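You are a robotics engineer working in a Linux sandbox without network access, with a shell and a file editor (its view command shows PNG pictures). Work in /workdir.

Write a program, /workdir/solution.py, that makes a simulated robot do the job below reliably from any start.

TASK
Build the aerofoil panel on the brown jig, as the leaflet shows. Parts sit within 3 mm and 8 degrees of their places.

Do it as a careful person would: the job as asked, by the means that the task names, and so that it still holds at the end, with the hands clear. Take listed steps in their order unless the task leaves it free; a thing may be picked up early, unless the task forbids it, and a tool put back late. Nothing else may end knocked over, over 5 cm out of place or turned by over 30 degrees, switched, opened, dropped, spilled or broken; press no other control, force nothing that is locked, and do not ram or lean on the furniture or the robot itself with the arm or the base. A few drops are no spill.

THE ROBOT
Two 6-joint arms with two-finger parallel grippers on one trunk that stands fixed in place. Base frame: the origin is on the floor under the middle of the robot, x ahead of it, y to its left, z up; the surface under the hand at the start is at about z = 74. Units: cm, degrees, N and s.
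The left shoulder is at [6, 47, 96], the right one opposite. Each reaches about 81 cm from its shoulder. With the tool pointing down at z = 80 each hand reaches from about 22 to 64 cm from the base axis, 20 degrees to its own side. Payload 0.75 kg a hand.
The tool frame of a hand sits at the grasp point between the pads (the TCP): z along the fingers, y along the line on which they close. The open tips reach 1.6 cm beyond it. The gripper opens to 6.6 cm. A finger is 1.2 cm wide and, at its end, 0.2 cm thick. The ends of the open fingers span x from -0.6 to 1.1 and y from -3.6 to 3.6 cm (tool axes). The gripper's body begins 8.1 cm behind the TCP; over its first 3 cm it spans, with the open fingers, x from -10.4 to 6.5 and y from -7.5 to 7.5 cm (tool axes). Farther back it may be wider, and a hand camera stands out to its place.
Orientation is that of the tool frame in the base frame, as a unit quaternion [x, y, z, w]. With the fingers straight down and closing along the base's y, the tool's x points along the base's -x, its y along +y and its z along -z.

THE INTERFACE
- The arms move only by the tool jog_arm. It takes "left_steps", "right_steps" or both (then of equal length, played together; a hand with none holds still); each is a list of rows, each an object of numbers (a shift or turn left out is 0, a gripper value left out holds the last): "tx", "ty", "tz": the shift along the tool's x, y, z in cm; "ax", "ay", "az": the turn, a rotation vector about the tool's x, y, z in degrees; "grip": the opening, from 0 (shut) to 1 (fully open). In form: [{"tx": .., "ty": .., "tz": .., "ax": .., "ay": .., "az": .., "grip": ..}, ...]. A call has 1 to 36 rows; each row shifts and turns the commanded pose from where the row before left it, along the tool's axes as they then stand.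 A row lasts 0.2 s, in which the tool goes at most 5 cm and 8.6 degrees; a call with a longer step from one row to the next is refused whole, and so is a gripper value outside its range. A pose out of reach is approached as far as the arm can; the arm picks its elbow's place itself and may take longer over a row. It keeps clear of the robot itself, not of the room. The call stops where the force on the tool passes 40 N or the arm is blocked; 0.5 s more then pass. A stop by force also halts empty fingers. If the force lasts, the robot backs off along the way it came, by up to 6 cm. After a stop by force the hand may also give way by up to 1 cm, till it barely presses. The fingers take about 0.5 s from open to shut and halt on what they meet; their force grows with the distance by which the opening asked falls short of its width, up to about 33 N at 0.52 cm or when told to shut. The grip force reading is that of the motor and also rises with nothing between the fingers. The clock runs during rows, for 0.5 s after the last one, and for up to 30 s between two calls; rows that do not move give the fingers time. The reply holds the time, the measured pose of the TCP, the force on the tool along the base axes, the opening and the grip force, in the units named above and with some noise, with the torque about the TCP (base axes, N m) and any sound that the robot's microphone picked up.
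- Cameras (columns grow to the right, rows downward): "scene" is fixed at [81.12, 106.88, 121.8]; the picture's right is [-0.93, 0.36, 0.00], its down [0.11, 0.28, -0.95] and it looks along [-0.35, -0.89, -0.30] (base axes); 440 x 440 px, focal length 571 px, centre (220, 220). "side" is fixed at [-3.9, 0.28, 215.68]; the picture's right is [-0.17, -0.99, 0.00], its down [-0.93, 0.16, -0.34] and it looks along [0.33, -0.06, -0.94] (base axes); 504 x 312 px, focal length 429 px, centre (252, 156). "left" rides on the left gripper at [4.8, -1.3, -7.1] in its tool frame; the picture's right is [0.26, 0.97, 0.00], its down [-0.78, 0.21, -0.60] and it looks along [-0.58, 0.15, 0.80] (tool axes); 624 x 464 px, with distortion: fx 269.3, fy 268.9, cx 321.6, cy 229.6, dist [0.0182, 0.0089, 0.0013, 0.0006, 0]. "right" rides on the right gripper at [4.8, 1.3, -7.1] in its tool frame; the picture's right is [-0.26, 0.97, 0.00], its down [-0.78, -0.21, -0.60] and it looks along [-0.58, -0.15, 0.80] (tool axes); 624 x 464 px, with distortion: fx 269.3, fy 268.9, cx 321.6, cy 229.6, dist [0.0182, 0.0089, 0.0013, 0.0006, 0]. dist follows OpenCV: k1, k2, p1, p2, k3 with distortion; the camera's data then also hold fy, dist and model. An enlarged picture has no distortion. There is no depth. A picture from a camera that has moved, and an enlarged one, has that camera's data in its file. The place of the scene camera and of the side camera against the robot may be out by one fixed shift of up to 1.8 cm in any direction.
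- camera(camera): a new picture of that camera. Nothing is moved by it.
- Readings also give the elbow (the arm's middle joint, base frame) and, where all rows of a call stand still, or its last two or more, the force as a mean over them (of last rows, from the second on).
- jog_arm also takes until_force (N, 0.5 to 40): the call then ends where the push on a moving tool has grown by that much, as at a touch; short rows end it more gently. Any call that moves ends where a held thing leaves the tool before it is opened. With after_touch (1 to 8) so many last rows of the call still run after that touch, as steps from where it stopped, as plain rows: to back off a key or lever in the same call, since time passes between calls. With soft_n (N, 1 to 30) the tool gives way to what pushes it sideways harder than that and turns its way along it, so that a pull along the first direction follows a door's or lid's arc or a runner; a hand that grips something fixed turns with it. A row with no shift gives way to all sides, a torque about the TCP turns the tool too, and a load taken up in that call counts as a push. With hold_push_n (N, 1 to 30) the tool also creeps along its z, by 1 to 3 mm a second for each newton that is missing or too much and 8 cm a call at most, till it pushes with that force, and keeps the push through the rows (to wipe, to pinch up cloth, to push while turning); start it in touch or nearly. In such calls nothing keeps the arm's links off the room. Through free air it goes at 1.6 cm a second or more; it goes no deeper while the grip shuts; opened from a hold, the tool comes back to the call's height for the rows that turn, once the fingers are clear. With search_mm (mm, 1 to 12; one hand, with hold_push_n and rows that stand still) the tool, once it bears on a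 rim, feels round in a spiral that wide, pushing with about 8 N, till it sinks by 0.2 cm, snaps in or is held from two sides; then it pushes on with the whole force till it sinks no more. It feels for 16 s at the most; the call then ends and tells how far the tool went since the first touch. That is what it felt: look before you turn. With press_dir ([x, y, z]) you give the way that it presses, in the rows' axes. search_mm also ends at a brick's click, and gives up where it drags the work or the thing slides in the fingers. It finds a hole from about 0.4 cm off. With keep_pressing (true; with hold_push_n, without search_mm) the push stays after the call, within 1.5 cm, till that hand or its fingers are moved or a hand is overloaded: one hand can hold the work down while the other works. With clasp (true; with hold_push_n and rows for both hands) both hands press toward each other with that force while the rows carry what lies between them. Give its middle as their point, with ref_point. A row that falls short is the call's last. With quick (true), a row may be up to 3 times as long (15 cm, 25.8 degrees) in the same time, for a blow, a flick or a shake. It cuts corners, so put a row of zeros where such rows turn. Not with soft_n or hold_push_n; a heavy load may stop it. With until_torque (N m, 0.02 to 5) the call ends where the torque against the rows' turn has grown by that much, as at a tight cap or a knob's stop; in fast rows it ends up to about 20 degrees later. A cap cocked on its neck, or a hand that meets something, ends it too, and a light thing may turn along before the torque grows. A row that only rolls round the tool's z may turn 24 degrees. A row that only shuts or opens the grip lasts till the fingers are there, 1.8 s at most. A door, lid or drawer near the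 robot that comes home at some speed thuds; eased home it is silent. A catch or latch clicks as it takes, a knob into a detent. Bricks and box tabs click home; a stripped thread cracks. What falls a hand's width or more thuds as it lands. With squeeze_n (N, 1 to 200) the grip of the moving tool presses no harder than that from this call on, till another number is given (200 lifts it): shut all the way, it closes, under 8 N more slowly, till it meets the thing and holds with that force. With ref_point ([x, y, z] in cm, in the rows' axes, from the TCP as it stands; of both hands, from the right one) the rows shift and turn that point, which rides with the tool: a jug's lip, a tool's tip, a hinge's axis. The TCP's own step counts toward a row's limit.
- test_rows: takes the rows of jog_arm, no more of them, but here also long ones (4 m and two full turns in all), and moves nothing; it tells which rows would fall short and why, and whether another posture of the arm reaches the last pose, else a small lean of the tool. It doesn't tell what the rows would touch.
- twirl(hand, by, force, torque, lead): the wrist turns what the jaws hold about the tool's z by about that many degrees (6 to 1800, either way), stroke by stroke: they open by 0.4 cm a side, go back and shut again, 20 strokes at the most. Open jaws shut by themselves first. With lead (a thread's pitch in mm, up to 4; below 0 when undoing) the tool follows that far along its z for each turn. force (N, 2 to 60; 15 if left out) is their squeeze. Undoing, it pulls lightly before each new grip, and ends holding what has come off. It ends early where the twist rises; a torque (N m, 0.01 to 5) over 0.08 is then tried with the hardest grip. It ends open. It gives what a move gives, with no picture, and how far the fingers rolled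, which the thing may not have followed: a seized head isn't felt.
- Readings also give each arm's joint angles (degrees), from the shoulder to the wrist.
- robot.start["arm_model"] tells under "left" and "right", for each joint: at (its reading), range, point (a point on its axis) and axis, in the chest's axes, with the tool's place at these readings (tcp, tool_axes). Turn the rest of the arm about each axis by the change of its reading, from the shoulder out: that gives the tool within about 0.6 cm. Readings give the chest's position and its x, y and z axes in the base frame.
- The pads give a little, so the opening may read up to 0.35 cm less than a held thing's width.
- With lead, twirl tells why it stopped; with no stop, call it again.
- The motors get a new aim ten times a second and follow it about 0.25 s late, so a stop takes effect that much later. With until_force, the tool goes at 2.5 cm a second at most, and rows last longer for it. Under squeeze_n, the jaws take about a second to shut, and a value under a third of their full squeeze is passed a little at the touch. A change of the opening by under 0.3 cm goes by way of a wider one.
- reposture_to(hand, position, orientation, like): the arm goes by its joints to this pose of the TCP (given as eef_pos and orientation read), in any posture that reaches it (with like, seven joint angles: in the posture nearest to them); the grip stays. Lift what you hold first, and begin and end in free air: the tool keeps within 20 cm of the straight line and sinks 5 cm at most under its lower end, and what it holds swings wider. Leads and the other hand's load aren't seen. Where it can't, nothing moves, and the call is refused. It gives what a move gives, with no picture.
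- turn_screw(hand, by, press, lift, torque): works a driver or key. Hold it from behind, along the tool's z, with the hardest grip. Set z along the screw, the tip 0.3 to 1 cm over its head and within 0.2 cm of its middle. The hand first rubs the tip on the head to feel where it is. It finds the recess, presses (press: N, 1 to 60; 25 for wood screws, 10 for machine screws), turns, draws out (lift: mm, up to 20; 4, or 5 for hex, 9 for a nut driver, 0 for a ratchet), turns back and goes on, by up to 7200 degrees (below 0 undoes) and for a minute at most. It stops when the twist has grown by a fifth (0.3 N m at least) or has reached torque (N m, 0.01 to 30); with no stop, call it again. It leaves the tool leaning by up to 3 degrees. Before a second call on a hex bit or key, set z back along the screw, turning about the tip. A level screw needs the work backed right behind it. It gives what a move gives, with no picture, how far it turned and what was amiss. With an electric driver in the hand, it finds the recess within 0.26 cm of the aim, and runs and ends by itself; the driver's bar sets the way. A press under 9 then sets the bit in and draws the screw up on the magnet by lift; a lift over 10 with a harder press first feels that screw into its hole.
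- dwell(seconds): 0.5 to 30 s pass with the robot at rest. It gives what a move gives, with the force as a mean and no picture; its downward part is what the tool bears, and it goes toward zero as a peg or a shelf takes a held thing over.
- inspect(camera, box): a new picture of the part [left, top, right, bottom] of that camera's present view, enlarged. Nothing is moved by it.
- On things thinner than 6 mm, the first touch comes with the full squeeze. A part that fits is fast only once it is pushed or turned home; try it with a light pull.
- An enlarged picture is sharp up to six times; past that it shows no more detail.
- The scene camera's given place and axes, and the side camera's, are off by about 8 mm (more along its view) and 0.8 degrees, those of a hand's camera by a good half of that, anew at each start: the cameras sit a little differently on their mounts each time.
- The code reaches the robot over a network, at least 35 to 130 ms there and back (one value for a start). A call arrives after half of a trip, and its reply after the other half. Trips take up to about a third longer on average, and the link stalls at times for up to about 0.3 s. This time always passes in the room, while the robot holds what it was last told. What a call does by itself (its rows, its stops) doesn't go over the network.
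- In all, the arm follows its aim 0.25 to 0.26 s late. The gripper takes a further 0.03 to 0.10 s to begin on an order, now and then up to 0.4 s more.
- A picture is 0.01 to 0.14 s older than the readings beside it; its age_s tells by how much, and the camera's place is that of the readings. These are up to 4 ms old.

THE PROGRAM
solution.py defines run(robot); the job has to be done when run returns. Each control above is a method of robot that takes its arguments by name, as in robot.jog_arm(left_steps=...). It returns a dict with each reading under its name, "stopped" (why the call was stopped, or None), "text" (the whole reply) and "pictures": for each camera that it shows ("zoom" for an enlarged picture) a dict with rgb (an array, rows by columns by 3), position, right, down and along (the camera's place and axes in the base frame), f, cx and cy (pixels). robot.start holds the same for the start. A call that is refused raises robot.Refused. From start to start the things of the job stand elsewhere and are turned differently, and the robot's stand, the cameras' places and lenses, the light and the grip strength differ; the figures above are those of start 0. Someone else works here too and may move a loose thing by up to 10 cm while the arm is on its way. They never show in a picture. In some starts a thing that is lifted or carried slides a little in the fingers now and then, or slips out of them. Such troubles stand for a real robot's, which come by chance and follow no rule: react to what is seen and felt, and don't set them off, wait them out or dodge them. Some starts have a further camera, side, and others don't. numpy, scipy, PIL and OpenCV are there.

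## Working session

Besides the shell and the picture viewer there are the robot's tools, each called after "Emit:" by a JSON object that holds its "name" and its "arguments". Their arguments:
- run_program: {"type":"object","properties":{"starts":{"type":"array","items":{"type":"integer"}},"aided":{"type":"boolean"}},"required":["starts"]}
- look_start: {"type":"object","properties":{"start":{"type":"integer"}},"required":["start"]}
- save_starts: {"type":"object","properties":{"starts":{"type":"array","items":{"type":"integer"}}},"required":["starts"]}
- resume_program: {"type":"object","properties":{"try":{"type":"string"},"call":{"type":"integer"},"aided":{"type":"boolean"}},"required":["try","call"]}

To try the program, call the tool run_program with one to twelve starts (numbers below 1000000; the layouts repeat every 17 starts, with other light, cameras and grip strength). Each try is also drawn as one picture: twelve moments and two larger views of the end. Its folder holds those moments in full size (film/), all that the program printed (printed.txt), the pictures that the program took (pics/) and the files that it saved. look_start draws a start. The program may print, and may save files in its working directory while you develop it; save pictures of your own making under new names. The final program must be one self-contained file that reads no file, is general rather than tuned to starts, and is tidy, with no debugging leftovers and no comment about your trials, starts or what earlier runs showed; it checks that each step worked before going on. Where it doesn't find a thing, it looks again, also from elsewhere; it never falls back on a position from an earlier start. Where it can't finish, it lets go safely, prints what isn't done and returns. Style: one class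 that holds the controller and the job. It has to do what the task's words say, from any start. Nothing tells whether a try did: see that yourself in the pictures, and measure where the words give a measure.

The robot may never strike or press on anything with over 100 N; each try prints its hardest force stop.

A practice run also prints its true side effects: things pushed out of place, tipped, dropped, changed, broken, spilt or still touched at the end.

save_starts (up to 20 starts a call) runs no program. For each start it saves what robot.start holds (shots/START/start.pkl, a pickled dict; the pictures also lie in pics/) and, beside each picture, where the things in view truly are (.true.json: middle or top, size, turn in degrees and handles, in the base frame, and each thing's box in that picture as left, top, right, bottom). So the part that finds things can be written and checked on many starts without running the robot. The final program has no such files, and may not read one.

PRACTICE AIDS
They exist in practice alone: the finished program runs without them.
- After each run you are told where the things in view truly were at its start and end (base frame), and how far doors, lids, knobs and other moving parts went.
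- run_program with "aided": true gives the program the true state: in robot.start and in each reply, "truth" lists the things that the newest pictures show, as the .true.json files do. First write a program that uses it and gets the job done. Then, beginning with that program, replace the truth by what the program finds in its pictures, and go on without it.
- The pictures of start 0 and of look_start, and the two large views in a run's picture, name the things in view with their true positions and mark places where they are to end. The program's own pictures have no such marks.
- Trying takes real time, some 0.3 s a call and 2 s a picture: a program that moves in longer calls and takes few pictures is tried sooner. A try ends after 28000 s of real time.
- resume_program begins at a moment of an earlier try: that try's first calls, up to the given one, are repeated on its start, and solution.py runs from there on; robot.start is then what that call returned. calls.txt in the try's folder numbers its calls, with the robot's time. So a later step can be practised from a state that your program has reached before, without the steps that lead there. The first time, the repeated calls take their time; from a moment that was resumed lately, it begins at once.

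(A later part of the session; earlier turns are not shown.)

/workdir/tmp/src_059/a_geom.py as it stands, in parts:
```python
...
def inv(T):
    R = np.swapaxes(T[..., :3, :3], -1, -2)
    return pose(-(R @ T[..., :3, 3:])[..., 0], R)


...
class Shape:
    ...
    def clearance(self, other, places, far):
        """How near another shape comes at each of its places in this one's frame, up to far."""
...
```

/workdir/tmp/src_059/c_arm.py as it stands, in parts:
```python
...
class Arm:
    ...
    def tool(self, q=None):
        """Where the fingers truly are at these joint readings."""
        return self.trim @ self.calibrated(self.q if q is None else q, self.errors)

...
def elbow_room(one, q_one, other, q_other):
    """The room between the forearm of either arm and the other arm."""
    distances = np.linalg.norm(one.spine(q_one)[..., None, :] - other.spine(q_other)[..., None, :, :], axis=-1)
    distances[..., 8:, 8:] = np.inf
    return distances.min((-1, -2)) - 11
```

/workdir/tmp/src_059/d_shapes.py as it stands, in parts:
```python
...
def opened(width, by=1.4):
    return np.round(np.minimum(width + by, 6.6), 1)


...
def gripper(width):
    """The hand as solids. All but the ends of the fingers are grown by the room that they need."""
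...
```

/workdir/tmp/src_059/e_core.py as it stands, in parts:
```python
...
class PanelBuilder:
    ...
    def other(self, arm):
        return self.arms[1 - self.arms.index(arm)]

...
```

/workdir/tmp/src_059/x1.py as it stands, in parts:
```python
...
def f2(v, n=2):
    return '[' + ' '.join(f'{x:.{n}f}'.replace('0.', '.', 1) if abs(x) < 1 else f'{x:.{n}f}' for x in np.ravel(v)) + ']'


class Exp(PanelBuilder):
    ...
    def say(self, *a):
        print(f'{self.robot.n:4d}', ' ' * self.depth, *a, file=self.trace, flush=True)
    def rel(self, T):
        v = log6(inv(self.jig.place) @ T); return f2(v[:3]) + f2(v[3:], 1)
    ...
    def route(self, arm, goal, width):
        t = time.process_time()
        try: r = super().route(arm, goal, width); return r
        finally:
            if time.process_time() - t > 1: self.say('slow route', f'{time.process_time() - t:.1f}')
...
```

View /workdir/runs/059_start607/film.png

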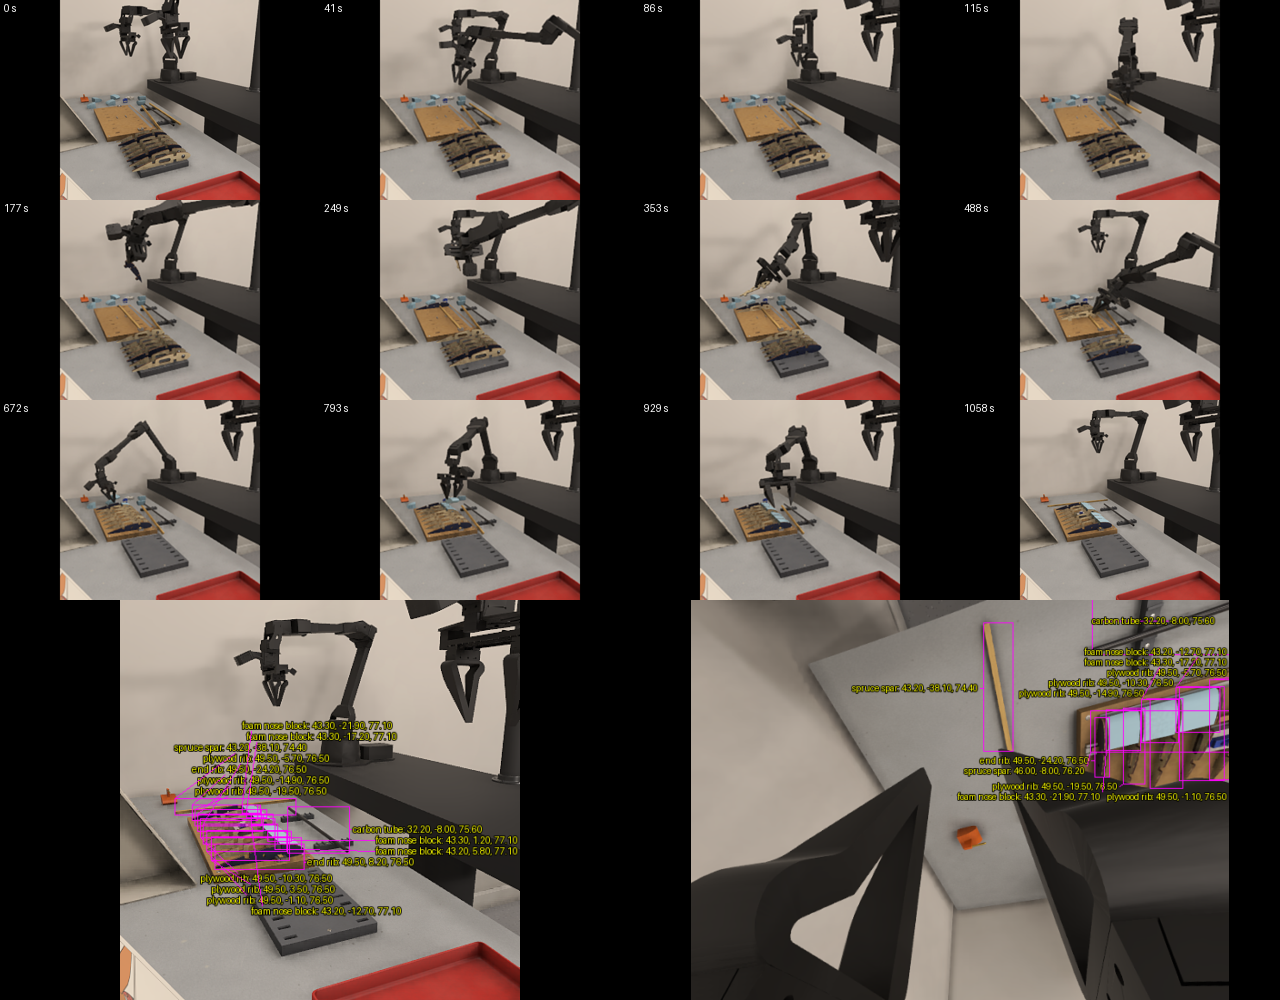

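```bash
cd /workdir; tail -60 runs/059_start607/calls.txt | cut -c1-200; ls runs/059_start607/pics | tail -50; cat dv.sh mk.sh; cat src/y_debug.py
```

```text
669 982.6 s jog_arm
670 982.7 s camera
671 987.4 s jog_arm
672 988.5 s jog_arm
673 988.6 s camera
674 989.9 s jog_arm
675 989.9 s camera
676 991.2 s jog_arm
677 992.0 s jog_arm
678 992.7 s jog_arm
679 993.6 s jog_arm
680 994.4 s jog_arm
681 995.1 s jog_arm
682 995.9 s jog_arm
683 996.6 s jog_arm
684 997.4 s jog_arm
685 998.1 s jog_arm
686 998.2 s camera
687 999.5 s jog_arm
688 1000.4 s jog_arm
689 1002.4 s jog_arm
690 1003.5 s jog_arm
691 1003.6 s camera
692 1011.7 s jog_arm
693 1011.8 s camera
694 1019.7 s jog_arm
695 1019.7 s camera
696 1021.2 s jog_arm
697 1022.4 s jog_arm
698 1023.1 s jog_arm
699 1023.9 s jog_arm
700 1025.0 s jog_arm
701 1026.8 s jog_arm
702 1026.9 s camera
703 1029.0 s jog_arm
704 1033.2 s jog_arm
705 1033.3 s camera
706 1033.3 s camera
707 1034.4 s camera
708 1034.9 s camera
709 1035.4 s camera
710 1035.9 s camera
711 1036.4 s camera
712 1037.0 s camera
713 1037.5 s camera
714 1038.0 s camera
715 1038.5 s camera
716 1039.0 s camera
717 1039.5 s camera
718 1040.0 s camera
719 1040.6 s camera
720 1044.7 s jog_arm
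721 1048.9 s jog_arm
722 1050.5 s jog_arm
723 1051.3 s jog_arm
724 1052.0 s jog_arm
725 1052.8 s jog_arm
726 1053.7 s jog_arm
727 1055.7 s jog_arm
728 1058.3 s jog_arm
713_right.json
713_right.png
715_right.json
715_right.png
723_right.json
723_right.png
726_right.json
726_right.png
728_right.json
728_right.png
739_right.json
739_right.png
744_right.json
744_right.png
746_right.json
746_right.png
748_right.json
748_right.png
755_right.json
755_right.png
759_left.json
759_left.png
760_right.json
760_right.png
761_right.json
761_right.png
762_right.json
762_right.png
763_right.json
763_right.png
764_right.json
764_right.png
765_right.json
765_right.png
766_right.json
766_right.png
767_right.json
767_right.png
768_right.json
768_right.png
769_right.json
769_right.png
770_right.json
770_right.png
771_right.json
771_right.png
772_right.json
772_right.png
773_right.json
773_right.png
#!/bin/sh
# dv.sh 'ONLY' [RUN STEP]
cd /workdir
python - "$@" <<'P'
import os,sys,pickle,base64,zlib
s=None
if len(sys.argv)>2:
    d=pickle.load(open(f'runs/{sys.argv[2]}/log.pkl','rb'))['snaps'][int(sys.argv[3])];s=base64.b64encode(zlib.compress(pickle.dumps(d))).decode();print('resume at call',d['n'])
open('src/x2.py','w').write(f'\n\nONLY = {sys.argv[1]}\nSTATE = {s!r}\nDROPS = {os.environ.get("DROPS", [])}\n')
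P
./mk.sh y_debug.py x1.py x2.py
#!/bin/sh
cd /workdir/src; cat a_geom.py b_view.py c_arm.py d_shapes.py d_kinds.py e_core.py f_find.py g_plan.py h_move.py i_job.py "$@" > ../solution.py; python -m py_compile ../solution.py


import pickle, time, os, sys, traceback
from PIL import Image
np.set_printoptions(precision=2, suppress=True, linewidth=200)


def overlay(view, items, screens=None, scale=1):
    im = cv2.resize(np.clip(view.rgb, 0, 255).astype(np.uint8), None, fx=scale, fy=scale, interpolation=cv2.INTER_CUBIC)
    for k, (shape, place) in enumerate(items):
        scr = np.concatenate([view.fingers] + [carry(T, s.triangles) for s, T in items if T is not place]) if screens is None else screens
        P, _ = view.edges(shape, place, scr, 2.5 / scale)
        for u in (view.pixel(carry(place, P)) + .5) * scale - .5:
            im[int(round(u[1])), int(round(u[0]))] = [(0, 255, 0), (255, 0, 255), (0, 255, 255), (255, 255, 0)][k % 4]
    return im


class Recorder:
    def __init__(self, robot):
        self.robot, self.start, self.n, self.pictures = robot, robot.start, 0, []
    def __getattr__(self, name):
        if name.startswith('__') or name == 'robot':
        f = getattr(self.robot, name)
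        if not callable(f) or isinstance(f, type):
            return f
        def g(**k):
            self.n += 1
            self.last = f(**k)
            return self.last
        return g
```

```bash
cd /workdir; cat src/d_kinds.py; cat src/c_arm.py; cat dev/lib.py
```

```text
def jaws(width, floor, frames=np.eye(4), xs=(0,), leans=(0,), cost=0.0):
    """Grasps that close along a frame's y and reach down to its z = floor: the tool's pose, the width and a cost."""
    x, lean, flip = grid(xs, leans, (0, 180))
    tips = shift(x, 0, floor + 0.5 * abs(np.sin(np.radians(lean)))) @ pointing(0, lean) @ spin("z", flip)
    tools = tips @ shift(-0.24, 0, -1.62)
    return [(frame @ tool, width, cost + abs(slant) / 45)
            for frame in frames.reshape(-1, 4, 4) for tool, slant in zip(tools, lean)]


def all_round(axis, width, middle, depth=0.3):
    """Grasps from every side that close along an axis of a part."""
    frame = {"x": spin("z", 90), "y": np.eye(4), "z": spin("x", 90)}[axis]
    return jaws(width, -depth, pose(middle) @ frame @ spin("y", np.arange(0, 360, 30)), cost=3)


class Kind:
    """A kind of part: its form, its grasps, and its colour by warmth (red over blue), redness and brightness."""

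    def __init__(self, name, shape, colour, grasps, spots, turns=(), twins=(), squeeze=200, drops=(0,), white=None,
                 shoves=(), play=(0.3, 0.3, 0.6, 3, 6, 2), midway=0.0, clarity=0.1):
        self.name, self.shape, self.colour, self.squeeze = name, shape, colour, squeeze
        self.turns = np.array([np.eye(4), *turns])       # those that leave it looking the same
        self.twins = np.reshape(twins, (-1, 4, 4))       # those that could be mistaken for it
        self.drops = np.array(drops)                     # the heights from which it slides home by itself
        self.spots = np.array(spots)                     # where it may be pressed on
        self.shoves = shoves                             # where, and which way, it may be pushed from the side
        self.white = white                               # points on a white piece of it
        self.play = play                                 # how far it may lie off its seat
        self.midway = midway                             # the middle of that play along the chord
        self.clarity = clarity                           # how well it has to show there
        self.sizes = np.sort(np.ptp(shape.cloud, axis=0))
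        self.long, self.slender = bool(self.sizes[2] > 30), bool(self.sizes[2] > 10)
        self.rests = shape.rests()
        self.grasps = [grasp for grasp in grasps
                       if shape.clearance(gripper(round(grasp[1] + 0.2, 1)), grasp[0][None], 0.1)[0] > 0]


def kinds():
    ends, across, leans = (np.eye(4), spin("z", 180)), spin("z", 90), np.arange(-45, 46, 15)
    bar_spots, rib_spots = [(0, y, 0.4) for y in (-13.8, 0, 13.8)], [(-4.6, 0, 2.55), (0, 0, 2.33), (4.2, 0, 1.52)]

    def upset(axis, height):
        return shift(z=height) @ spin(axis, 180)

    def bar_grasps(floor):
        return [grasp for y in np.arange(-3, 4) * 4.6 for grasp in jaws(0.8, floor, across, [y], leans, abs(y) / 3)]

    def rib_grasps(width):
        along = zip((-6.8, -4.5, -2.1, -0.1, 1.9, 4.6, 6.6), (0.8, 1.1, 1.1, 1.1, 0.7, 0.3, 0.15),
                    (5, 3, 1, 0, 1, 3, 5))
        upright = [grasp for x, floor, cost in along for grasp in jaws(width, floor, xs=[x], leans=leans, cost=cost)]
        flat = shift(-1, 0, 1.25) @ spin("x", np.array([90, -90]))
        return (upright + jaws(width, -1.2, spin("y", 180), (-1.9, 2.1), (-45, 0, 45), 3)
                + jaws(2.5, 0.03 - width / 2, flat, leans=(-20, 0, 20), cost=3))

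    def nose_grasps():
        return (all_round("y", 4.1, (0.4, 0, 1.3)) + all_round("x", 4.5, (0, 0, 1.0), 0.4)
                + all_round("z", 2.55, (1.2, 0, 1.28)))

    return {kind.name: kind for kind in (
        Kind("spruce spar", spar(), lambda warm, red, bright: (warm > 0.32) & (red < 0.4), bar_grasps(-0.28), bar_spots,
             [end @ spin("y", roll) for end in ends for roll in (0, 90, 180, 270)][1:]),
        Kind("carbon tube", tube(), lambda warm, red, bright: (bright < -0.55) & (abs(warm) < 0.25),
             bar_grasps(-0.35), bar_spots,
             [end @ spin("y", roll) for end in ends for roll in (0, -30, -15, 15, 30)][1:]),
        Kind("plywood rib", rib(0.2, [(-5.89, 1.16, 0.58, 0), (-0.23, 1.13, 0.51, 1.22)]),
             lambda warm, red, bright: (warm > 0.15) & (warm < 0.46), rib_grasps(0.4), rib_spots),
        Kind("end rib", rib(0.3, [(-0.27, 1.13, 0.28, 0)]),
             lambda warm, red, bright: ((warm < -0.15) | (abs(warm - 0.3) < 0.15)) & (bright < -0.4),
             rib_grasps(0.6), rib_spots),
        Kind("foam block", nose_block(),
             lambda warm, red, bright: (warm < -0.12) & (warm > -0.45) & (red < 0.48 * warm),
             jaws(4.1, 1.65, xs=[1.1], leans=leans) + nose_grasps(), [(0.8, 0, 2.48)],
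             twins=[ends[1], upset("x", 2.6), upset("y", 2.6)], squeeze=8, drops=(1.05,),
             play=(0.8, 0.1, 0.5, 1, 9, 1), midway=-0.12, clarity=1.55,
             shoves=[((-2.27, 0, 0.87), (1, 0, 0)), ((2.23, 0, 0.5), (-1, 0, 0))]),
        Kind("tray", tray(), lambda warm, red, bright: (bright > 0.11) & (abs(warm - 0.05) < 0.14),
             jaws(3.38, 0.72, across, (-0.8, 0, 0.8), np.arange(-30, 31, 10)) + jaws(4.08, 0.8, leans=leans, cost=1)
             + all_round("x", 3.38, (0, 0, 0.8)) + all_round("y", 4.08, (0, 0, 0.8))
             + all_round("z", 1.55, (1.15, 0, 0.78)) + all_round("z", 1.55, (-1.15, 0, 0.78)),
             [(-1.23, 0, 1.55), (1.23, 0, 1.55)], ends[1:], [upset("x", 1.55)], drops=(0, 1.75)),
        Kind("servo", servo(), lambda warm, red, bright: (warm < -0.42) & (bright > -1.05),
             jaws(1.19, 1.65, across, leans=leans) + jaws(2.3, 1.85, leans=leans, cost=1.5)
             + all_round("x", 1.19, (0, 0, 1.1), 0.2) + all_round("y", 2.3, (0, 0, 0.8), 0.2), [(0, 0.4, 3.03)],
             twins=ends[1:], drops=(0, 0.4), white=level(circle(0, 0.56, 0.35, 8), 2.95)),
        Kind("pitot block", pitot(), lambda warm, red, bright: (warm > 0.8) & (red > 0.42),
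             jaws(0.58, 3.0, xs=[0.4], leans=leans) + all_round("y", 0.58, (0.4, 0, 3.7), 0.2) + nose_grasps(),
             [(0.4, 0, 4.58)],
             twins=ends[1:]))}


class Thing:
    """Something in the room. A part has a kind, and a seat once it lies where it belongs."""

    def __init__(self, shape, place=None, kind=None):
        self.shape, self.place, self.kind = shape, place, kind
        self.seat, self.merit = None, 0.0
        self.felt_at = None     # where it was last known to be in the fingers
        self.askew = False      # it was found fallen, and need not lie on a level face
        self.stuck = False      # it lies near its seat and pressing did not bring it home


class Seat:
    """Where a part belongs on the jig, and how deep it goes in between its neighbours."""

    def __init__(self, name, place, depth):
        self.name, self.place, self.depth = name, place, depth


def leaflet_steps():
    bays = (STATIONS[1:] + STATIONS[:-1]) / 2 + [0.05, 0, 0, 0, 0, 0, -0.05]
    return ([Seat("spruce spar", shift(-3.28, 0, 0.4), 0.7)]
            + [Seat("end rib" if abs(y) > 16 else "plywood rib", shift(y=y), 1.1) for y in STATIONS]
            + [Seat("foam block", shift(-6, y), 2.6) for y in np.delete(bays, 3)]
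            + [Seat("tray", shift(-0.2), 2.5), Seat("servo", shift(-0.2), 1.55),
               Seat("spruce spar", shift(-3.21, 0, 2.2), 0.8), Seat("carbon tube", shift(2.93, 0, 1.38), 1.0),
               Seat("pitot block", shift(-6), 2.6)])


# ---------------------------------------------------------------- the arms

class Arm:
    """The geometry of one arm (waist, shoulder, elbow, forearm roll, wrist pitch, tool roll), and its state."""

    USED = [0, 1, 3, 4, 5, 6]
    PLAY = np.array([0.33, 0.8, 0.35, 0.12, 0.12, 0.12])    # how far friction keeps a moving joint behind its aim

    def __init__(self, name, start):
        model = start["arm_model"][name]
        at, point, axis = (np.array(model[key])[self.USED] for key in ("at", "point", "axis"))
        self.name, self.side = name, np.sign(point[1, 1])
        self.signs = np.array([np.sign(axis[0, 2]), 1, 1] * 2)[[0, 1, 2, 3, 4, 0]]
        self.limits = np.sort(np.array(model["range"])[self.USED] * self.signs[:, None], axis=1)
        self.shoulder = point[1] + start["chest position"]
        self.upper = carry(inv(spin("z", at[0] * self.signs[0]) @ spin("y", at[1])), point[2] - point[1]) * [1, 0, 1]
        self.forearm = np.linalg.norm(point[4] - point[2])
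        self.hand = np.linalg.norm(model["tcp"] - point[4])
        self.home = shift(30, 42 * self.side, 104) @ pointing()
        self.errors = np.zeros(15)      # of the joints' zeros, the hand's seat and the shoulder's place
        self.trim = np.eye(4)           # what the last picture added to these, valid near where it was taken
        self.slack = np.zeros(6)        # where in its play each joint's aim stands
        self.sag = np.zeros(6)          # the load as last seen in free air
        self.adrift, self.parked = True, False
        self.held = self.hold = self.anchor = self.span = self.body = None
        self.misses = 0                 # how often the held part did not go in by this grasp
        self.update(start)
        self.aim = self.q.copy()
        self.mount = inv(self.forward(self.q)) @ View(start["pictures"][name]).camera

    def elbow(self, q):
        return shift(*self.shoulder) @ spin("z", q[..., 0]) @ spin("y", q[..., 1]) @ shift(*self.upper)

    def forward(self, q):
        """The tool's pose as the motors read it."""
        wrist = self.elbow(q) @ spin("y", q[..., 2]) @ shift(z=self.forearm)
        return wrist @ spin("z", q[..., 3]) @ spin("y", q[..., 4]) @ spin("z", q[..., 5]) @ shift(z=self.hand)

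    def inverse(self, T):
        """Joint angles for poses, elbow up and wrist bent down; not a number where they are out of reach."""
        x, y, z = np.moveaxis(T[..., :3, 3] - self.hand * T[..., :3, 2] - self.shoulder, -1, 0)
        upper, crank = np.linalg.norm(self.upper), np.arctan2(self.upper[0], self.upper[2])
        cosine = (x * x + y * y + z * z - upper ** 2 - self.forearm ** 2) / (2 * upper * self.forearm)
        bend = np.arccos(np.where(abs(cosine) < 1, cosine, np.nan))
        below = np.arctan2(self.forearm * np.sin(bend), upper + self.forearm * np.cos(bend))
        slope = np.arctan2(np.hypot(x, y), z) - below
        q = np.degrees([np.arctan2(y, x), slope - crank, bend + crank])
        R = inv(spin("z", q[0]) @ spin("y", q[1] + q[2])) @ T
        wrist = np.degrees([np.arctan2(R[..., 1, 2], R[..., 0, 2]), np.arccos(np.clip(R[..., 2, 2], -1, 1)),
                            np.arctan2(R[..., 2, 1], -R[..., 2, 0])])
        return np.moveaxis(np.concatenate([q, wrist]), 0, -1)

    def update(self, reply):
        """Takes the readings, each of them rounded, together to find the joint angles."""
        prefix = self.name + "_"
        read = {key[len(prefix):]: np.array(value) for key, value in reply.items() if key.startswith(prefix)}
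        q = read["joint angles"][self.USED] * self.signs + np.r_[np.zeros((1, 6)), np.eye(6) * 0.1]
        tool = pose(read["eef_pos"], Rotation.from_quat(read["orientation"]).as_matrix())
        misses = np.c_[log6(inv(tool) @ self.forward(q)) / np.repeat([0.012, 0.04], 3),
                       (self.elbow(q)[:, :3, 3] - read["elbow"]) / 0.012, (q - q[0]) / 0.035]
        self.q = q[0] - 0.1 * np.linalg.lstsq((misses[1:] - misses[0]).T, misses[0], rcond=None)[0]
        self.width = float(read["grip_width"])

    def calibrated(self, q, errors):
        return pose(errors[..., 12:]) @ self.forward(q + errors[..., :6]) @ exp6(errors[..., 6:12])

    def tool(self, q=None):
        """Where the fingers truly are at these joint readings."""
        return self.trim @ self.calibrated(self.q if q is None else q, self.errors)

    def joints(self, tool):
        """The joint readings at which the fingers truly are at this pose."""
        plain = pose(-self.errors[12:]) @ inv(self.trim) @ tool @ inv(exp6(self.errors[6:12]))
        return self.inverse(plain) - self.errors[:6]

    def room(self, q):
        """By how many degrees a posture stays inside the joints' ranges, short of a straight elbow or wrist."""
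        low, high = self.limits[:, 0].copy(), self.limits[:, 1].copy()
        low[2:5], high[3] = (28, -115, 10), 115
        return np.nan_to_num(np.minimum(q - low, high - q).min(-1), nan=-99.0)

    def droop(self, q):
        """How far the aim has to stand off each joint for it to bear the arm's weight."""
        heights = (self.forward(q + np.r_[np.zeros((1, 6)), np.eye(6)]) @ shift(z=-10))[:, 2, 3]
        return (heights[1:] - heights[0]) * [0, 1.38, 0.93, 5.7, 4, 0]

    def load(self):
        """How far the aim stands off each joint beyond what weight and friction account for."""
        return self.aim - self.slack - self.droop(self.q) - self.q

    def strain(self):
        """How far beyond the hand its aim lies because it bears on something."""
        return self.forward(self.q + self.load() - self.sag)[:3, 3] - self.forward(self.q)[:3, 3]

    def grips(self, width):
        return max(width - 0.55, 0.4 * width) < self.width < width + 0.4

    def spine(self, q):
        """Points along the forearm (eight) and on to the hand's body."""
        elbow, tool = self.elbow(q)[..., :3, 3], self.forward(q)
        wrist, body = (tool[..., :3, 3] - back * tool[..., :3, 2] for back in (self.hand, 10))
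        return np.moveaxis(np.concatenate([np.linspace(elbow, wrist, 8), np.linspace(wrist, body, 4)[1:]]), 0, -2)


def elbow_room(one, q_one, other, q_other):
    """The room between the forearm of either arm and the other arm."""
    distances = np.linalg.norm(one.spine(q_one)[..., None, :] - other.spine(q_other)[..., None, :, :], axis=-1)
    distances[..., 8:, 8:] = np.inf
    return distances.min((-1, -2)) - 11
import pickle,time,sys
exec(''.join(open(f'/workdir/src/{n}.py').read() for n in('a_geom','b_view','c_arm','d_shapes','d_kinds','e_core','f_find','g_plan','h_move','i_job','y_debug')))
def load_shots(run):
    out={}
    for k,s in pickle.load(open(f'/workdir/runs/{run}/log.pkl','rb'))[1].items():
        v=View(s['pic']);v.camera,v.fingers,v.zoom,v.info=s['camera'],s['fingers'],s['zoom'],s;out[k]=v;v.free=v.valid.copy()
        for t in v.pixel(v.fingers): cv2.fillConvexPoly(v.free,np.clip(t,-3000,3000).astype(np.int32),0)
    return out
def ortho(v,T,u,w,ppc=90,name=None,items=()):
    "plane x-z of the frame T (in room)"
    U,W=np.meshgrid(np.arange(*u,1/ppc),np.arange(w[1],w[0],-1/ppc))
    P=carry(T,np.stack([U,0*U,W],-1))
    im=np.clip(v.sample(v.rgb,v.project(P)),0,255)
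    im=(255*(im/255)**.7).astype(np.uint8).copy()
    for a in range(int(np.ceil(u[0])),int(u[1])+1):
        x=int(round((a-u[0])*ppc));im[::4,min(x,im.shape[1]-1)]=(255,0,0);cv2.putText(im,str(a),(x+2,12),0,.45,(255,0,0))
    for a in range(int(np.ceil(w[0])),int(w[1])+1):
        y=int(round((w[1]-a)*ppc));im[min(y,im.shape[0]-1),::4]=(255,0,0);cv2.putText(im,str(a),(2,y-2),0,.45,(255,0,0))
    for poly in items:
        for a,b in zip(poly,np.roll(poly,-1,0)):
            for t in np.linspace(0,1,int(np.linalg.norm(np.subtract(a,b))*ppc/4)+2):
                p=np.array(a)*(1-t)+np.array(b)*t
                x,y=int(round((p[0]-u[0])*ppc)),int(round((w[1]-p[1])*ppc))
                if 0<=x<im.shape[1] and 0<=y<im.shape[0]: im[y,x]=(0,255,0)
    if name: Image.fromarray(im).save(name)
    return im
def tile(ims,cols,name,scale=1):
    h=max(i.shape[0] for i in ims);w=max(i.shape[1] for i in ims)
    M=np.zeros((h*((len(ims)+cols-1)//cols),w*cols,3),np.uint8)
    for k,i in enumerate(ims): M[k//cols*h:k//cols*h+i.shape[0],k%cols*w:k%cols*w+i.shape[1]]=i
    Image.fromarray(cv2.resize(M,None,fx=scale,fy=scale,interpolation=cv2.INTER_AREA)).save(name)
def bundle(make,par,free,views,places,reaches=(6,4,3,2,2),sig=(.15,.25),extra=None,part=(1,1,.01,.01,.01,5),world=None):
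    """places: of the shape in each camera (start); world: the shape's place in the room (common prior)"""
    par=dict(par);places=list(places);nv=len(views)
    for reach in reaches:
        S=make(par);others=[make({**par,f:par[f]+1e-4}) for f in free];obs=[]
        for v,T in zip(views,places):
            scr=v.fingers if extra is None else np.concatenate([v.fingers,carry(inv(v.camera),extra)])
            P,N=v.edges(S,T,scr,2)
            a,b=S.edges[:,0],S.edges[:,1];d=b-a
            t=np.clip(((P[:,None]-a)*d).sum(2)/np.maximum((d*d).sum(1),1e-9),0,1);i=np.linalg.norm(a+t[...,None]*d-P[:,None],axis=2).argmin(1);t=t[np.arange(len(P)),i][:,None]
            D=np.array([(o.edges[i,0]*(1-t)+o.edges[i,1]*t-P)/1e-4 for o in others]).reshape(len(free),len(P),3)
            C=carry(T,P);z=v.zoom**.7;o,s=v.steps_across(v.pixel(C),N,reach*z)
            g=np.c_[N,-(N*C[:,:2]).sum(1)/C[:,2]]*(v.f/C[:,2:])@T[:3,:3]
            obs.append((o/z,np.clip((s-.03)/.08,0,1),np.c_[g,np.radians(np.cross(P,g)),np.einsum('knd,nd->nk',D,g)]/z))
        x=np.zeros(6*nv+6+len(free))
        for it in range(12):
            w0=max(.5,reach*1.0*.75**it);H=np.eye(len(x))*1.;b=np.zeros(len(x));st=[]
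            ii=np.arange(6*nv,6*nv+6);H[ii,ii]+=1/np.array(part)**2
            for k,(o,s,A) in enumerate(obs):
                ii=np.r_[6*k:6*k+6,6*nv+6:len(x)]
                r=o-(A@x[ii])[:,None];w=s*np.exp(-(r/w0)**2);j=w.argmax(1);a=np.arange(len(j));r=r[a,j];w=w[a,j]
                H[np.ix_(ii,ii)]+=A.T@(A*w[:,None])*2;b[ii]+=A.T@(w*r)*2;st.append((len(r),(w>.2).mean(),np.sqrt((w*r*r).sum()/max(w.sum(),1e-9))))
                e=log6(inv(places[k])@inv(views[k].camera)@world);W=np.linalg.inv(doubt(*sig));ii=np.r_[6*k:6*k+6,6*nv:6*nv+6];A=np.c_[np.eye(6),-np.eye(6)]
                H[np.ix_(ii,ii)]+=A.T@W@A;b[ii]+=A.T@W@(e-A@x[ii])
            x+=np.linalg.solve(H,b)
        places=[T@exp6(x[6*k:6*k+6]) for k,T in enumerate(places)];world=world@exp6(x[6*nv:6*nv+6])
        for i,f in enumerate(free): par[f]+=x[6*nv+6+i]
    sd=np.sqrt(np.diag(np.linalg.inv(H)))[6*nv+6:]
    print(' '.join(f'{k}={par[k]:.3f}'+(f'({s:.2f})' if s>.012 else '') for k,s in zip(free,sd)))
    print(' '.join(f'[{n} {a:.2f} {r:.2f}]' for n,a,r in st), log6(world))
    print(np.array([log6(inv(world)@v.camera@T) for v,T in zip(views,places)]))
    return par,places,world
def search(v,S,world,r=.8,dyaw=20):
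    best=None
    for yaw in np.arange(-dyaw,dyaw+1,5):
        T=inv(v.camera)@world@spin('z',yaw);a=np.arange(-r,r+.01,.08);Ts=T@shift(*grid(a,a))
        s=v.scores(*v.edges(S,T,v.fingers,6),Ts,2*v.zoom**.7)
        if best is None or s.max()>best[0]: best=s.max(),Ts[s.argmax()]
    return best[1]

import json,glob
class Stub: pass
def builder(st,J=None):
    r=Stub();r.start=pickle.load(open(f'/workdir/shots/{st%17}/start.pkl','rb'));B=PanelBuilder(r)
    if J is not None: B.jig.place=J;B.furnish()
    return B
def truth(st):
    T={}
    for f in glob.glob(f'/workdir/shots/{st%17}/pics/*.true.json'):
        for t in json.load(open(f))['things']: T[tuple(t['centre'])]=t
    return list(T.values())
def load_run(run):
    d=pickle.load(open(f'/workdir/runs/{run}/log.pkl','rb'))
    files=sorted((f for f in glob.glob(f'/workdir/runs/{run}/pics/*.png') if not os.path.basename(f).startswith('000')),key=lambda f:int(os.path.basename(f).split('_')[0]))
    ns=sorted(d['scenes']);d['files']=dict(zip(ns,files[len(files)-len(ns):]));return d
_B={}
def scene(run,n,d=None):
    "builder with the world as at picture n, and the view"
    d=d or load_run(run);s=d['scenes'][n];f=d['files'][n]
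    pic=json.load(open(f[:-3]+'json'));pic['rgb']=np.array(Image.open(f).convert('RGB'))
    st=int(run.split('start')[1].split('_')[0]);B=_B.get(st) or builder(st);_B[st]=B
    B.things=B.things[:8];B.jig.place=s['jig'];B.reference=B.jig.shape
    if s['jig'] is not None: B.furnish()
    for k,T in s['fixtures'].items(): getattr(B,k).place=T
    for a,(w,T) in zip(B.arms,s['bodies']): a.body.shape,a.body.place,a.width,a.held=gripper(opened(w,0)),T,w,None
    arm=getattr(B,s['arm']);arm.mount=s['mount']
    for name,T,seated,held in s['things']:
        t=Thing(B.kinds[name].shape,T,B.kinds[name]);t.seat=True if seated else None;B.things.append(t)
        if seated and 'rib' in name: B.reference=Shape().add(B.reference,np.eye(4)).add(t.shape,inv(B.jig.place)@T)
        if held:
            a=arm if s['hold'] is not None else B.other(arm);a.held=t;a.hold=inv(a.body.place)@T
    v=View(pic);v.camera,v.arm=s['camera'],arm;v.fingers=carry(inv(arm.mount),arm.body.shape.triangles);v.free=v.valid.copy()
    for t in v.pixel(v.fingers): cv2.fillConvexPoly(v.free,np.clip(t,-3000,3000).astype(np.int32),0)
    return B,v
def draw(B,v,scale=1,gamma=.75):
    im=(255*(np.clip(v.rgb,0,255)/255)**gamma).astype(np.uint8);im=cv2.resize(im,None,fx=scale,fy=scale,interpolation=cv2.INTER_CUBIC)
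    for t in B.things:
        if t.place is None or not len(t.shape.edges): continue
        T=inv(v.camera)@t.place;P,_,_=v.edges(t.shape,T,B.screens(v,t),3.5/scale)
        c=(255,0,255) if B.holder(t) else (0,255,255) if t.kind and t.seat is None else (0,255,0)
        for u in (v.pixel(carry(T,P))+.5)*scale-.5: im[int(round(u[1])),int(round(u[0]))]=c
    return im
```

```bash
cd /workdir; python - <<'P'
from PIL import Image
import glob
d='runs/059_start607/pics/'
n=['739_right','744_right','746_right','748_right','755_right','759_left','760_right','773_right']
ims=[Image.open(d+x+'.png').convert('RGB') for x in n]
M=Image.new('RGB',(624*3,464*3))
for k,i in enumerate(ims): M.paste(i,(k%3*624,k//3*464))
M.resize((1560,1160)).save('tmp/m.png')
P
cat src/x1.py
```

```text
import base64, zlib


def f2(v, n=2):
    return '[' + ' '.join(f'{x:.{n}f}'.replace('0.', '.', 1) if abs(x) < 1 else f'{x:.{n}f}' for x in np.ravel(v)) + ']'


class Exp(PanelBuilder):
    """Logs everything into trace.txt, and scenes into log.pkl."""
    def __init__(self, robot):
        if STATE:
            fake = dict(f=1, cx=1, cy=1, right=[1, 0, 0], down=[0, 1, 0], along=[0, 0, 1], position=[0, 0, 0], rgb=np.zeros((9, 9, 3)))
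            robot.start = dict(robot.start, pictures=dict(left=fake, right=fake))
        super().__init__(robot)
        self.scenes, self.trace, self.depth, self.log = {}, open('trace.txt', 'w'), 0, []
        self.snaps, self.out, self.inject, self.step, self.matches = {}, '', None, None, []
        self.chance = np.random.default_rng(int(abs(self.left.q).sum() * 100))
        self.drops = [int(self.chance.choice(g)) for g in DROPS]
    def say(self, *a):
        print(f'{self.robot.n:4d}', ' ' * self.depth, *a, file=self.trace, flush=True)
    def rel(self, T):
        v = log6(inv(self.jig.place) @ T); return f2(v[:3]) + f2(v[3:], 1)
    def drive(self, arm, aims, rest=0, width=None, **o):
        q0, a0 = arm.q.copy(), arm.aim.copy()
        if arm.held and not self.other(arm).held and width is None and self.step in self.drops and apart(arm.forward(q0), arm.forward(aims[-1]))[0] > 4.5 and self.chance.random() < .55: self.inject = arm.span
        try:
            super().drive(arm, aims, rest, width, **o)
        except Failed:
            self.say('STOP', [s for s in self.robot.last['text'].split('\n') if 'reach' in s or 'stop' in s or 'heard' in s]); raise
        finally:
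            self.log.append(dict(n=self.robot.n, arm=arm.name, q0=q0, a0=a0, q=arm.q.copy(), aim=arm.aim.copy(), slack=arm.slack.copy(), rest=rest, rows=len(aims), held=arm.held is not None, adrift=arm.adrift, force=self.robot.last[arm.name + "_force"], width=arm.width, tool=arm.tool(), strain=-arm.strain()[2], text=self.robot.last['text']))
        if width is not None and not len(aims): self.say('grip', arm.name[0], width, '->', arm.width, self.robot.last[arm.name + '_gripper_force'])
    def look(self, arm):
        view = super().look(arm); view.n = self.robot.n; self.keep(view); return view
    def keep(self, view):
        self.scenes[view.n] = dict(camera=view.camera, arm=view.arm.name, mount=view.arm.mount, width=view.arm.width, jig=self.jig.place, ref=len(self.reference.edges),
                                   hold=view.arm.hold if view.arm.held else None, bodies=[(a.width, a.body.place) for a in self.arms],
                                   things=[(t.kind.name, t.place, t.seat is not None, self.holder(t) is not None) for t in self.things if t.kind],
                                   fixtures={k: getattr(self, k).place for k in ('leaflet', 'rack', 'stand')})
    def calibrate(self, view, start=None):
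        fit, c0, fits = view.fit, view.camera, []
        def spy(*a): fits.append(fit(*a)); return fits[-1]
        view.fit = spy; ok = super().calibrate(view, start); view.fit = fit; self.keep(view); f = fits[0]; d = log6(inv(c0) @ view.camera)
        if len(fits) > 1 and fits[1].share > f.share + .12: self.say('WIDE', f'{f.share:.2f} {fits[1].share:.2f}', f2(d)); f = fits[1]; self.out += ' W'
        if not ok or (self.rack.place is not None and (f.share < .6 or abs(d[:3]).max() > .12)): self.say('cal', view.arm.name[0], ok, f'{f.share:.2f}', f.count, f2(d))
        return ok
    def match(self, *a):
        r = super().match(*a); self.matches.append(r); return r
    def track(self, views, thing, frame, *sigmas):
        view, b, self.matches = views[0], thing.place, []
        ok = super().track(views, thing, frame, *sigmas)
        q, s, p = next((m for m in self.matches if m[2] is thing.place), max(self.matches, key=lambda m: m[0] + m[1])); d = log6(inv(frame) @ p @ inv(b) @ frame)
        for v in views: self.keep(v)
        self.say('track', view.arm.name[0], 'ok' if ok else 'FAILED', f2([s, q]), f2(d[:3]) + f2(d[3:], 1), '@', self.rel(thing.place)); return ok
    def call(self, name, **a):
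        rows = a.get('left_steps') or a.get('right_steps')
        if self.inject and rows and len(rows) >= 5:
            i = self.chance.integers(len(rows) - 4); rows[i]['grip'] = min(1., (self.inject + 1.3) / 6.6); rows[i + 3]['grip'] = 0.
            self.drops.remove(self.step); self.say('DROP row', i, 'of', len(rows)); self.out += f' D{self.step}@{self.robot.n}'
        self.inject = None
        return super().call(name, **a)
    def rub(self, arm, size):
        T = arm.tool(); super().rub(arm, size); self.say('rub', size, f2(arm.tool()[:3, 3] - T[:3, 3]))
    def note(self, thing):
        super().note(thing)
        if thing in self.things: self.say('note', thing.kind.name, f'{thing.merit:.2f}', self.rel(thing.place), thing in self.things)
    def find_again(self, view, thing):
        b = thing.place
        try: super().find_again(view, thing)
        finally: self.keep(view); self.say('again', f'{thing.merit:.2f}', f2(log6(inv(b) @ thing.place)))
    def steady(self, arm, goal, *a, **k):
        n = self.robot.n; super().steady(arm, goal, *a, **k); T = arm.tool()
        self.say('steady', self.robot.n - n, f2(T[:3, 3] - goal[:3, 3]), f2(log6(T @ inv(goal))[3:], 1))
    def lower(self, arm, goal, *a, **k):
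        n = len(self.log); super().lower(arm, goal, *a, **k)
        self.say('lower', ' '.join(f2(l['tool'][:3, 3] - goal[:3, 3])[:-1] + f" s{l['strain']:.1f}]" for l in self.log[n:]))
    def misfit(self, thing, place):
        m = super().misfit(thing, place)
        if 0 < m[0] < 9: self.say('misfit', f2(m))
        return m
    def press(self, thing, place):
        self.say('PRESS', thing.kind.name); self.out += ' P'; super().press(thing, place)
    def shove(self, spot, way, d):
        self.say('SHOVE', f2(way), f2(d)); self.out += 'S'; super().shove(spot, way, d)
    def look_at_seat(self, thing):
        self.say('RELOOK', thing.kind.name); self.out += ' L'; return super().look_at_seat(thing)
    def route(self, arm, goal, width):
        t = time.process_time()
        try: r = super().route(arm, goal, width); return r
        finally:
            if time.process_time() - t > 1: self.say('slow route', f'{time.process_time() - t:.1f}')
    def recover(self):
        e = sys.exc_info()[1]; self.say('RECOVER', repr(e))
        if not isinstance(e, Failed): self.out += ' EXC'; self.say(traceback.format_exc())
        super().recover()
    def get_bearings(self):
        if STATE is True:
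            self.restore(pickle.loads(zlib.decompress(base64.b64decode(STATES[min(STATES, key=lambda t: abs(t - self.robot.start['time']))]))))
            for a in self.arms: a.update(self.robot.start); a.adrift, a.parked = True, False
            self.move_hands()
        elif STATE: self.restore(pickle.loads(zlib.decompress(base64.b64decode(STATE))))
        else: super().get_bearings()
    def survey(self):
        if not STATE: super().survey(); self.out += f' s:{self.robot.n}'
    def search(self, kind, count=1):
        if len(self.loose(kind)) < count: self.say('SEARCH', kind.name, count)
        super().search(kind, count)
    def examine(self, spot, kind):
        self.say('EXAMINE', kind.name, f2(carry(inv(self.jig.place), spot), 1)); self.out += ' E'; super().examine(spot, kind)
    def drag_clear(self, thing):
        self.say('DRAG', thing.kind.name, self.rel(thing.place)); self.out += ' G'; super().drag_clear(thing)
    def check_panel(self):
        self.snaps[20] = self.snapshot(); self.say('=== 20 check'); super().check_panel()
    def fill(self, seat):
        k = self.steps.index(seat)
        if self.filled(seat) or (ONLY and k not in ONLY): return
        self.step = k; self.snaps.setdefault(k, self.snapshot()); n = self.robot.n; self.say(f'=== {k} {seat.name} {seat.place[1, 3]:.1f}')
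        try: super().fill(seat)
        finally:
            if self.robot.n - n > 60 or self.failures: self.out += f' {k}:{self.robot.n - n}' + '!' * self.failures
    def snapshot(self):
        arms = [{k: getattr(a, k) for k in 'errors trim slack sag parked adrift aim mount q width'.split()} for a in self.arms]
        return dict(arms=arms, cov=self.covariance, fix={k: getattr(self, k).place for k in ('jig', 'room', 'leaflet', 'rack', 'stand')}, hints=[(k.name, p) for k, p in self.hints],
                    things=[(t.kind.name, t.place, t.merit, None if t.seat is None else self.steps.index(t.seat)) for t in self.things if t.kind], n=self.robot.n)
    def restore(self, s):
        for a, d in zip(self.arms, s['arms']):
            a.__dict__.update(d)
        self.covariance, self.hints, self.robot.n = s['cov'], [(self.kinds[k], p) for k, p in s.get('hints', [])], s['n']
        for k, T in s['fix'].items(): getattr(self, k).place = T
        for name, T, merit, k in s['things']:
            t = Thing(self.kinds[name].shape, T, self.kinds[name]); t.merit, t.seat = merit, None if k is None else self.steps[k]; self.things.append(t)
            if t.seat and 'rib' in name: self.reference = Shape().add(self.reference, np.eye(4)).add(t.shape, t.seat.place)
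        self.move_hands()


def traced(name):
    def f(self, *a):
        arm = a[0]; g = a[-1]
        extra = f"tip{f2(carry(g[0], (.24, 0, 1.62)), 1)} z{f2(g[0][:3, 2], 1)} cam{f2(g[0][:3, 0], 1)}" if isinstance(g, tuple) else ''
        self.say(name.upper(), arm.name, extra); self.depth += 1
        try: return getattr(PanelBuilder, name)(self, *a)
        finally: self.depth -= 1
    f.__name__ = name
    setattr(Exp, name, f)


for _n in ('pick', 'hand_over', 'put_down', 'insert', 'set_aside'): traced(_n)


def run(robot):
    import io, contextlib
    B = Exp(Recorder(robot)); t0 = time.process_time(); text = io.StringIO()
    try:
        with contextlib.redirect_stdout(text): B.build()
    except Exception:
        traceback.print_exc(limit=-3, file=sys.stdout)
    print('jig', None if B.jig.place is None else f2(B.jig.place[:2, 3], 1), B.out, f'cpu {time.process_time() - t0:.0f}', text.getvalue().strip().split('\n')[-1][:70])
    pickle.dump(dict(log=B.log, scenes=B.scenes, snaps=B.snaps), open('log.pkl', 'wb'))
```

View /workdir/tmp/m.png

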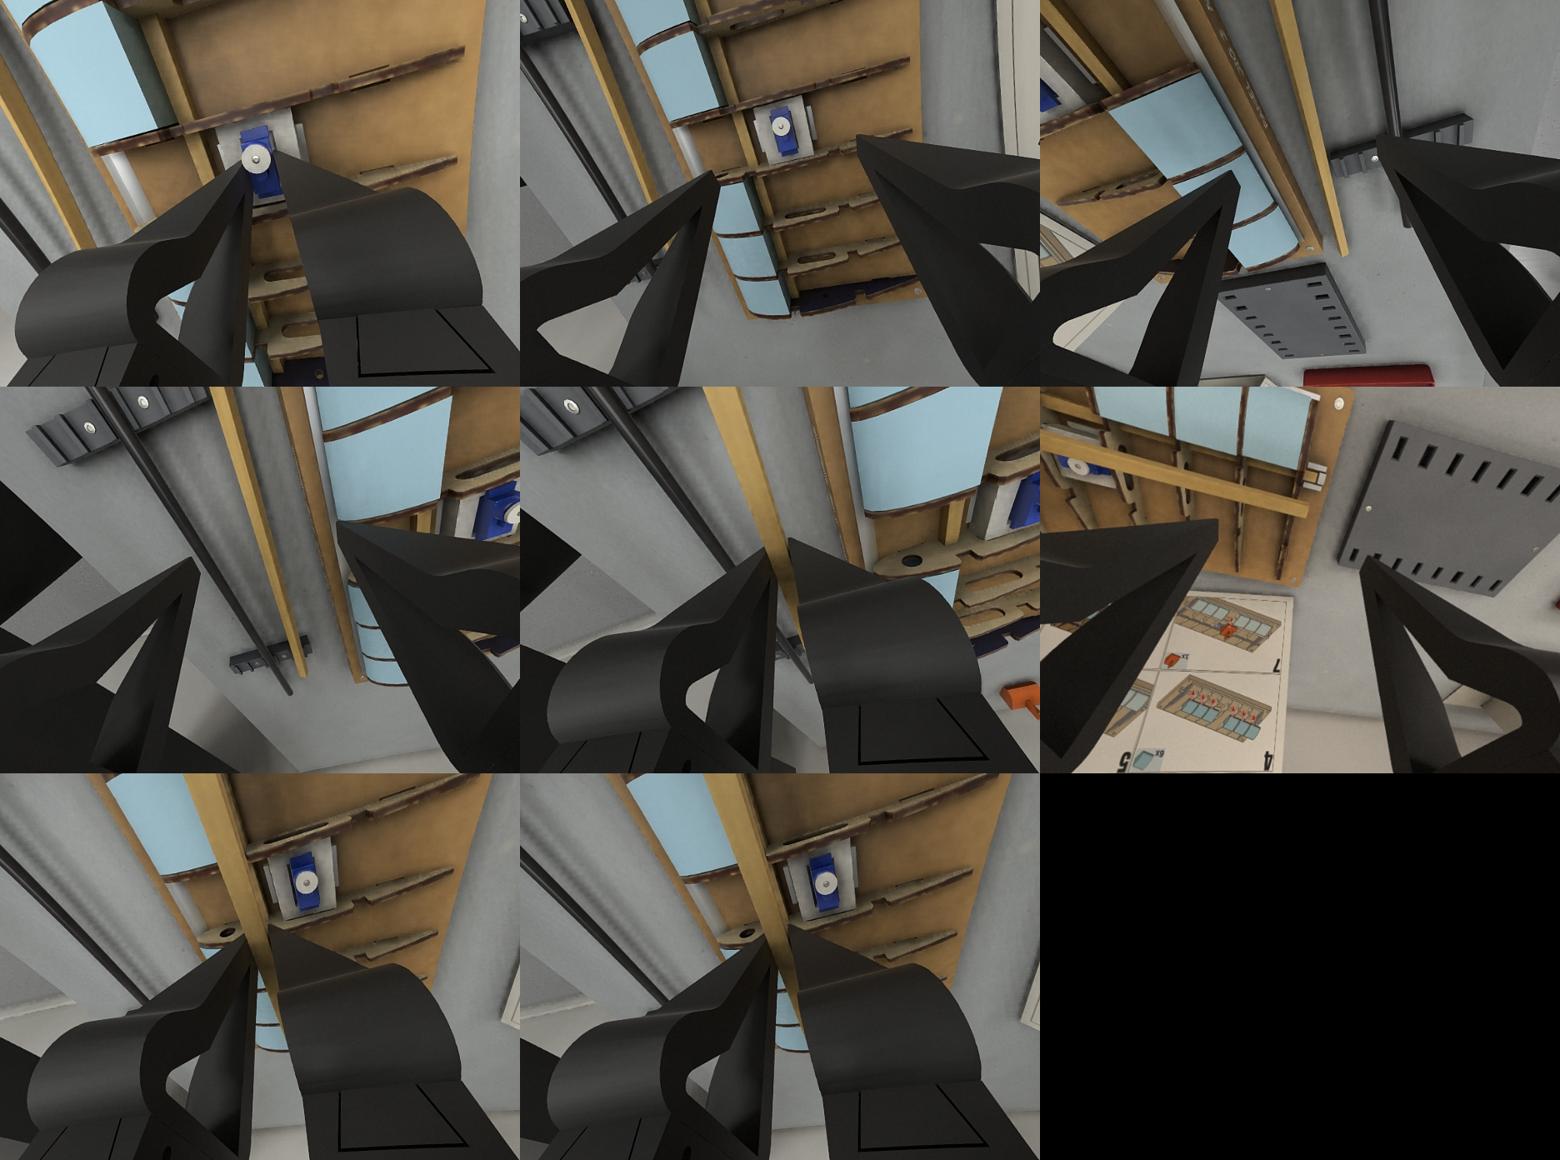

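```bash
cd /workdir; python - <<'P'
s=open('src/x1.py').read()
a="""        try: r = super().route(arm, goal, width); return r
        finally:
"""
b="""        try: r = super().route(arm, goal, width); return r
        except Failed:
            T = arm.tool(goal[None]); o = self.other(arm); names = 'jig room trunk leaflet rack stand right left'.split()
            for k, th in enumerate(self.things):
                if th.place is None or th in (arm.held, arm.body): continue
                c = [th.shape.clearance(gripper(opened(arm.width if width is None else width, 0)), inv(th.place) @ T, 1.5)[0]] + ([th.shape.clearance(arm.held.shape, inv(th.place) @ T @ arm.hold, 1.5)[0]] if arm.held else [])
                if min(c) < 1: self.say('BLOCK', th.kind.name if th.kind else names[k], f2(c))
            self.say('BLOCK elbow', f2(elbow_room(arm, goal, o, o.q)), self.rel(T[0])); self.out += ' B'
            raise
        finally:
"""
assert a in s
open('src/x1.py','w').write(s.replace(a,b))
P
./dv.sh None
```

```text
(no output)
```

Emit:
{"name": "run_program", "arguments": {"starts": [607]}}

```text
start 607: the program ran to its end; ended at 1223 s after 828 calls; force stops 0; side effects: none; picture: runs/060_start607/film.png
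truly, at the start (base frame, cm): plywood rib middle [48.0, 34.1, 76.3], turned -90.0 degrees; plywood rib middle [48.0, 31.5, 76.3], turned -90.0 degrees; end rib middle [48.0, 28.9, 76.3], turned -90.0 degrees; plywood rib middle [48.0, 26.3, 76.3], turned -90.0 degrees; plywood rib middle [48.0, 23.7, 76.3], turned -90.0 degrees; plywood rib middle [48.0, 21.1, 76.3], turned -90.0 degrees; end rib middle [48.0, 18.5, 76.3], turned -90.0 degrees; plywood rib middle [48.0, 15.9, 76.3], turned -90.0 degrees; spruce spar middle [29.1, -8.0, 75.6], turned -90.0 degrees; spruce spar middle [36.6, -4.5, 75.2], turned -96.0 degrees; carbon tube middle [32.2, -8.0, 75.6], turned -90.0 degrees; foam nose block middle [48.4, -37.5, 75.3], turned 100.0 degrees; foam nose block middle [54.5, -47.7, 75.3], turned -70.0 degrees; foam nose block middle [43.0, -49.9, 75.3], turned -137.0 degrees; foam nose block middle [28.3, -41.5, 75.3], turned -1.0 degrees; foam nose block middle [59.1, -35.6, 75.3], turned 87.0 degrees
truly, at the end (base frame, cm): plywood rib middle [49.5, -19.5, 76.5], turned -90.0 degrees; plywood rib middle [49.5, -14.9, 76.5], turned -90.0 degrees; end rib middle [49.5, 8.2, 76.5], turned -90.0 degrees; plywood rib middle [49.5, -10.3, 76.5], turned -90.0 degrees; plywood rib middle [49.5, 3.5, 76.5], turned -90.0 degrees; plywood rib middle [49.5, -1.1, 76.5], turned -90.0 degrees; end rib middle [49.5, -24.2, 76.5], turned -90.0 degrees; plywood rib middle [49.5, -5.7, 76.5], turned -90.0 degrees; spruce spar middle [46.0, -8.0, 76.2], turned 90.0 degrees; spruce spar middle [46.0, -7.9, 78.0], turned 90.0 degrees; carbon tube middle [52.2, -7.9, 77.1], turned 90.0 degrees; foam nose block middle [43.3, -17.1, 77.1], turned -90.0 degrees; foam nose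 block middle [43.3, -21.8, 77.1], turned -90.0 degrees; foam nose block middle [43.2, -12.6, 77.1], turned -90.0 degrees; foam nose block middle [43.2, 1.3, 77.1], turned -90.0 degrees; foam nose block middle [43.2, 5.8, 77.1], turned -90.0 degrees
jig [49.3 -7.7]  s:57 PS L PS L PS L cpu 146 The panel is built.
```

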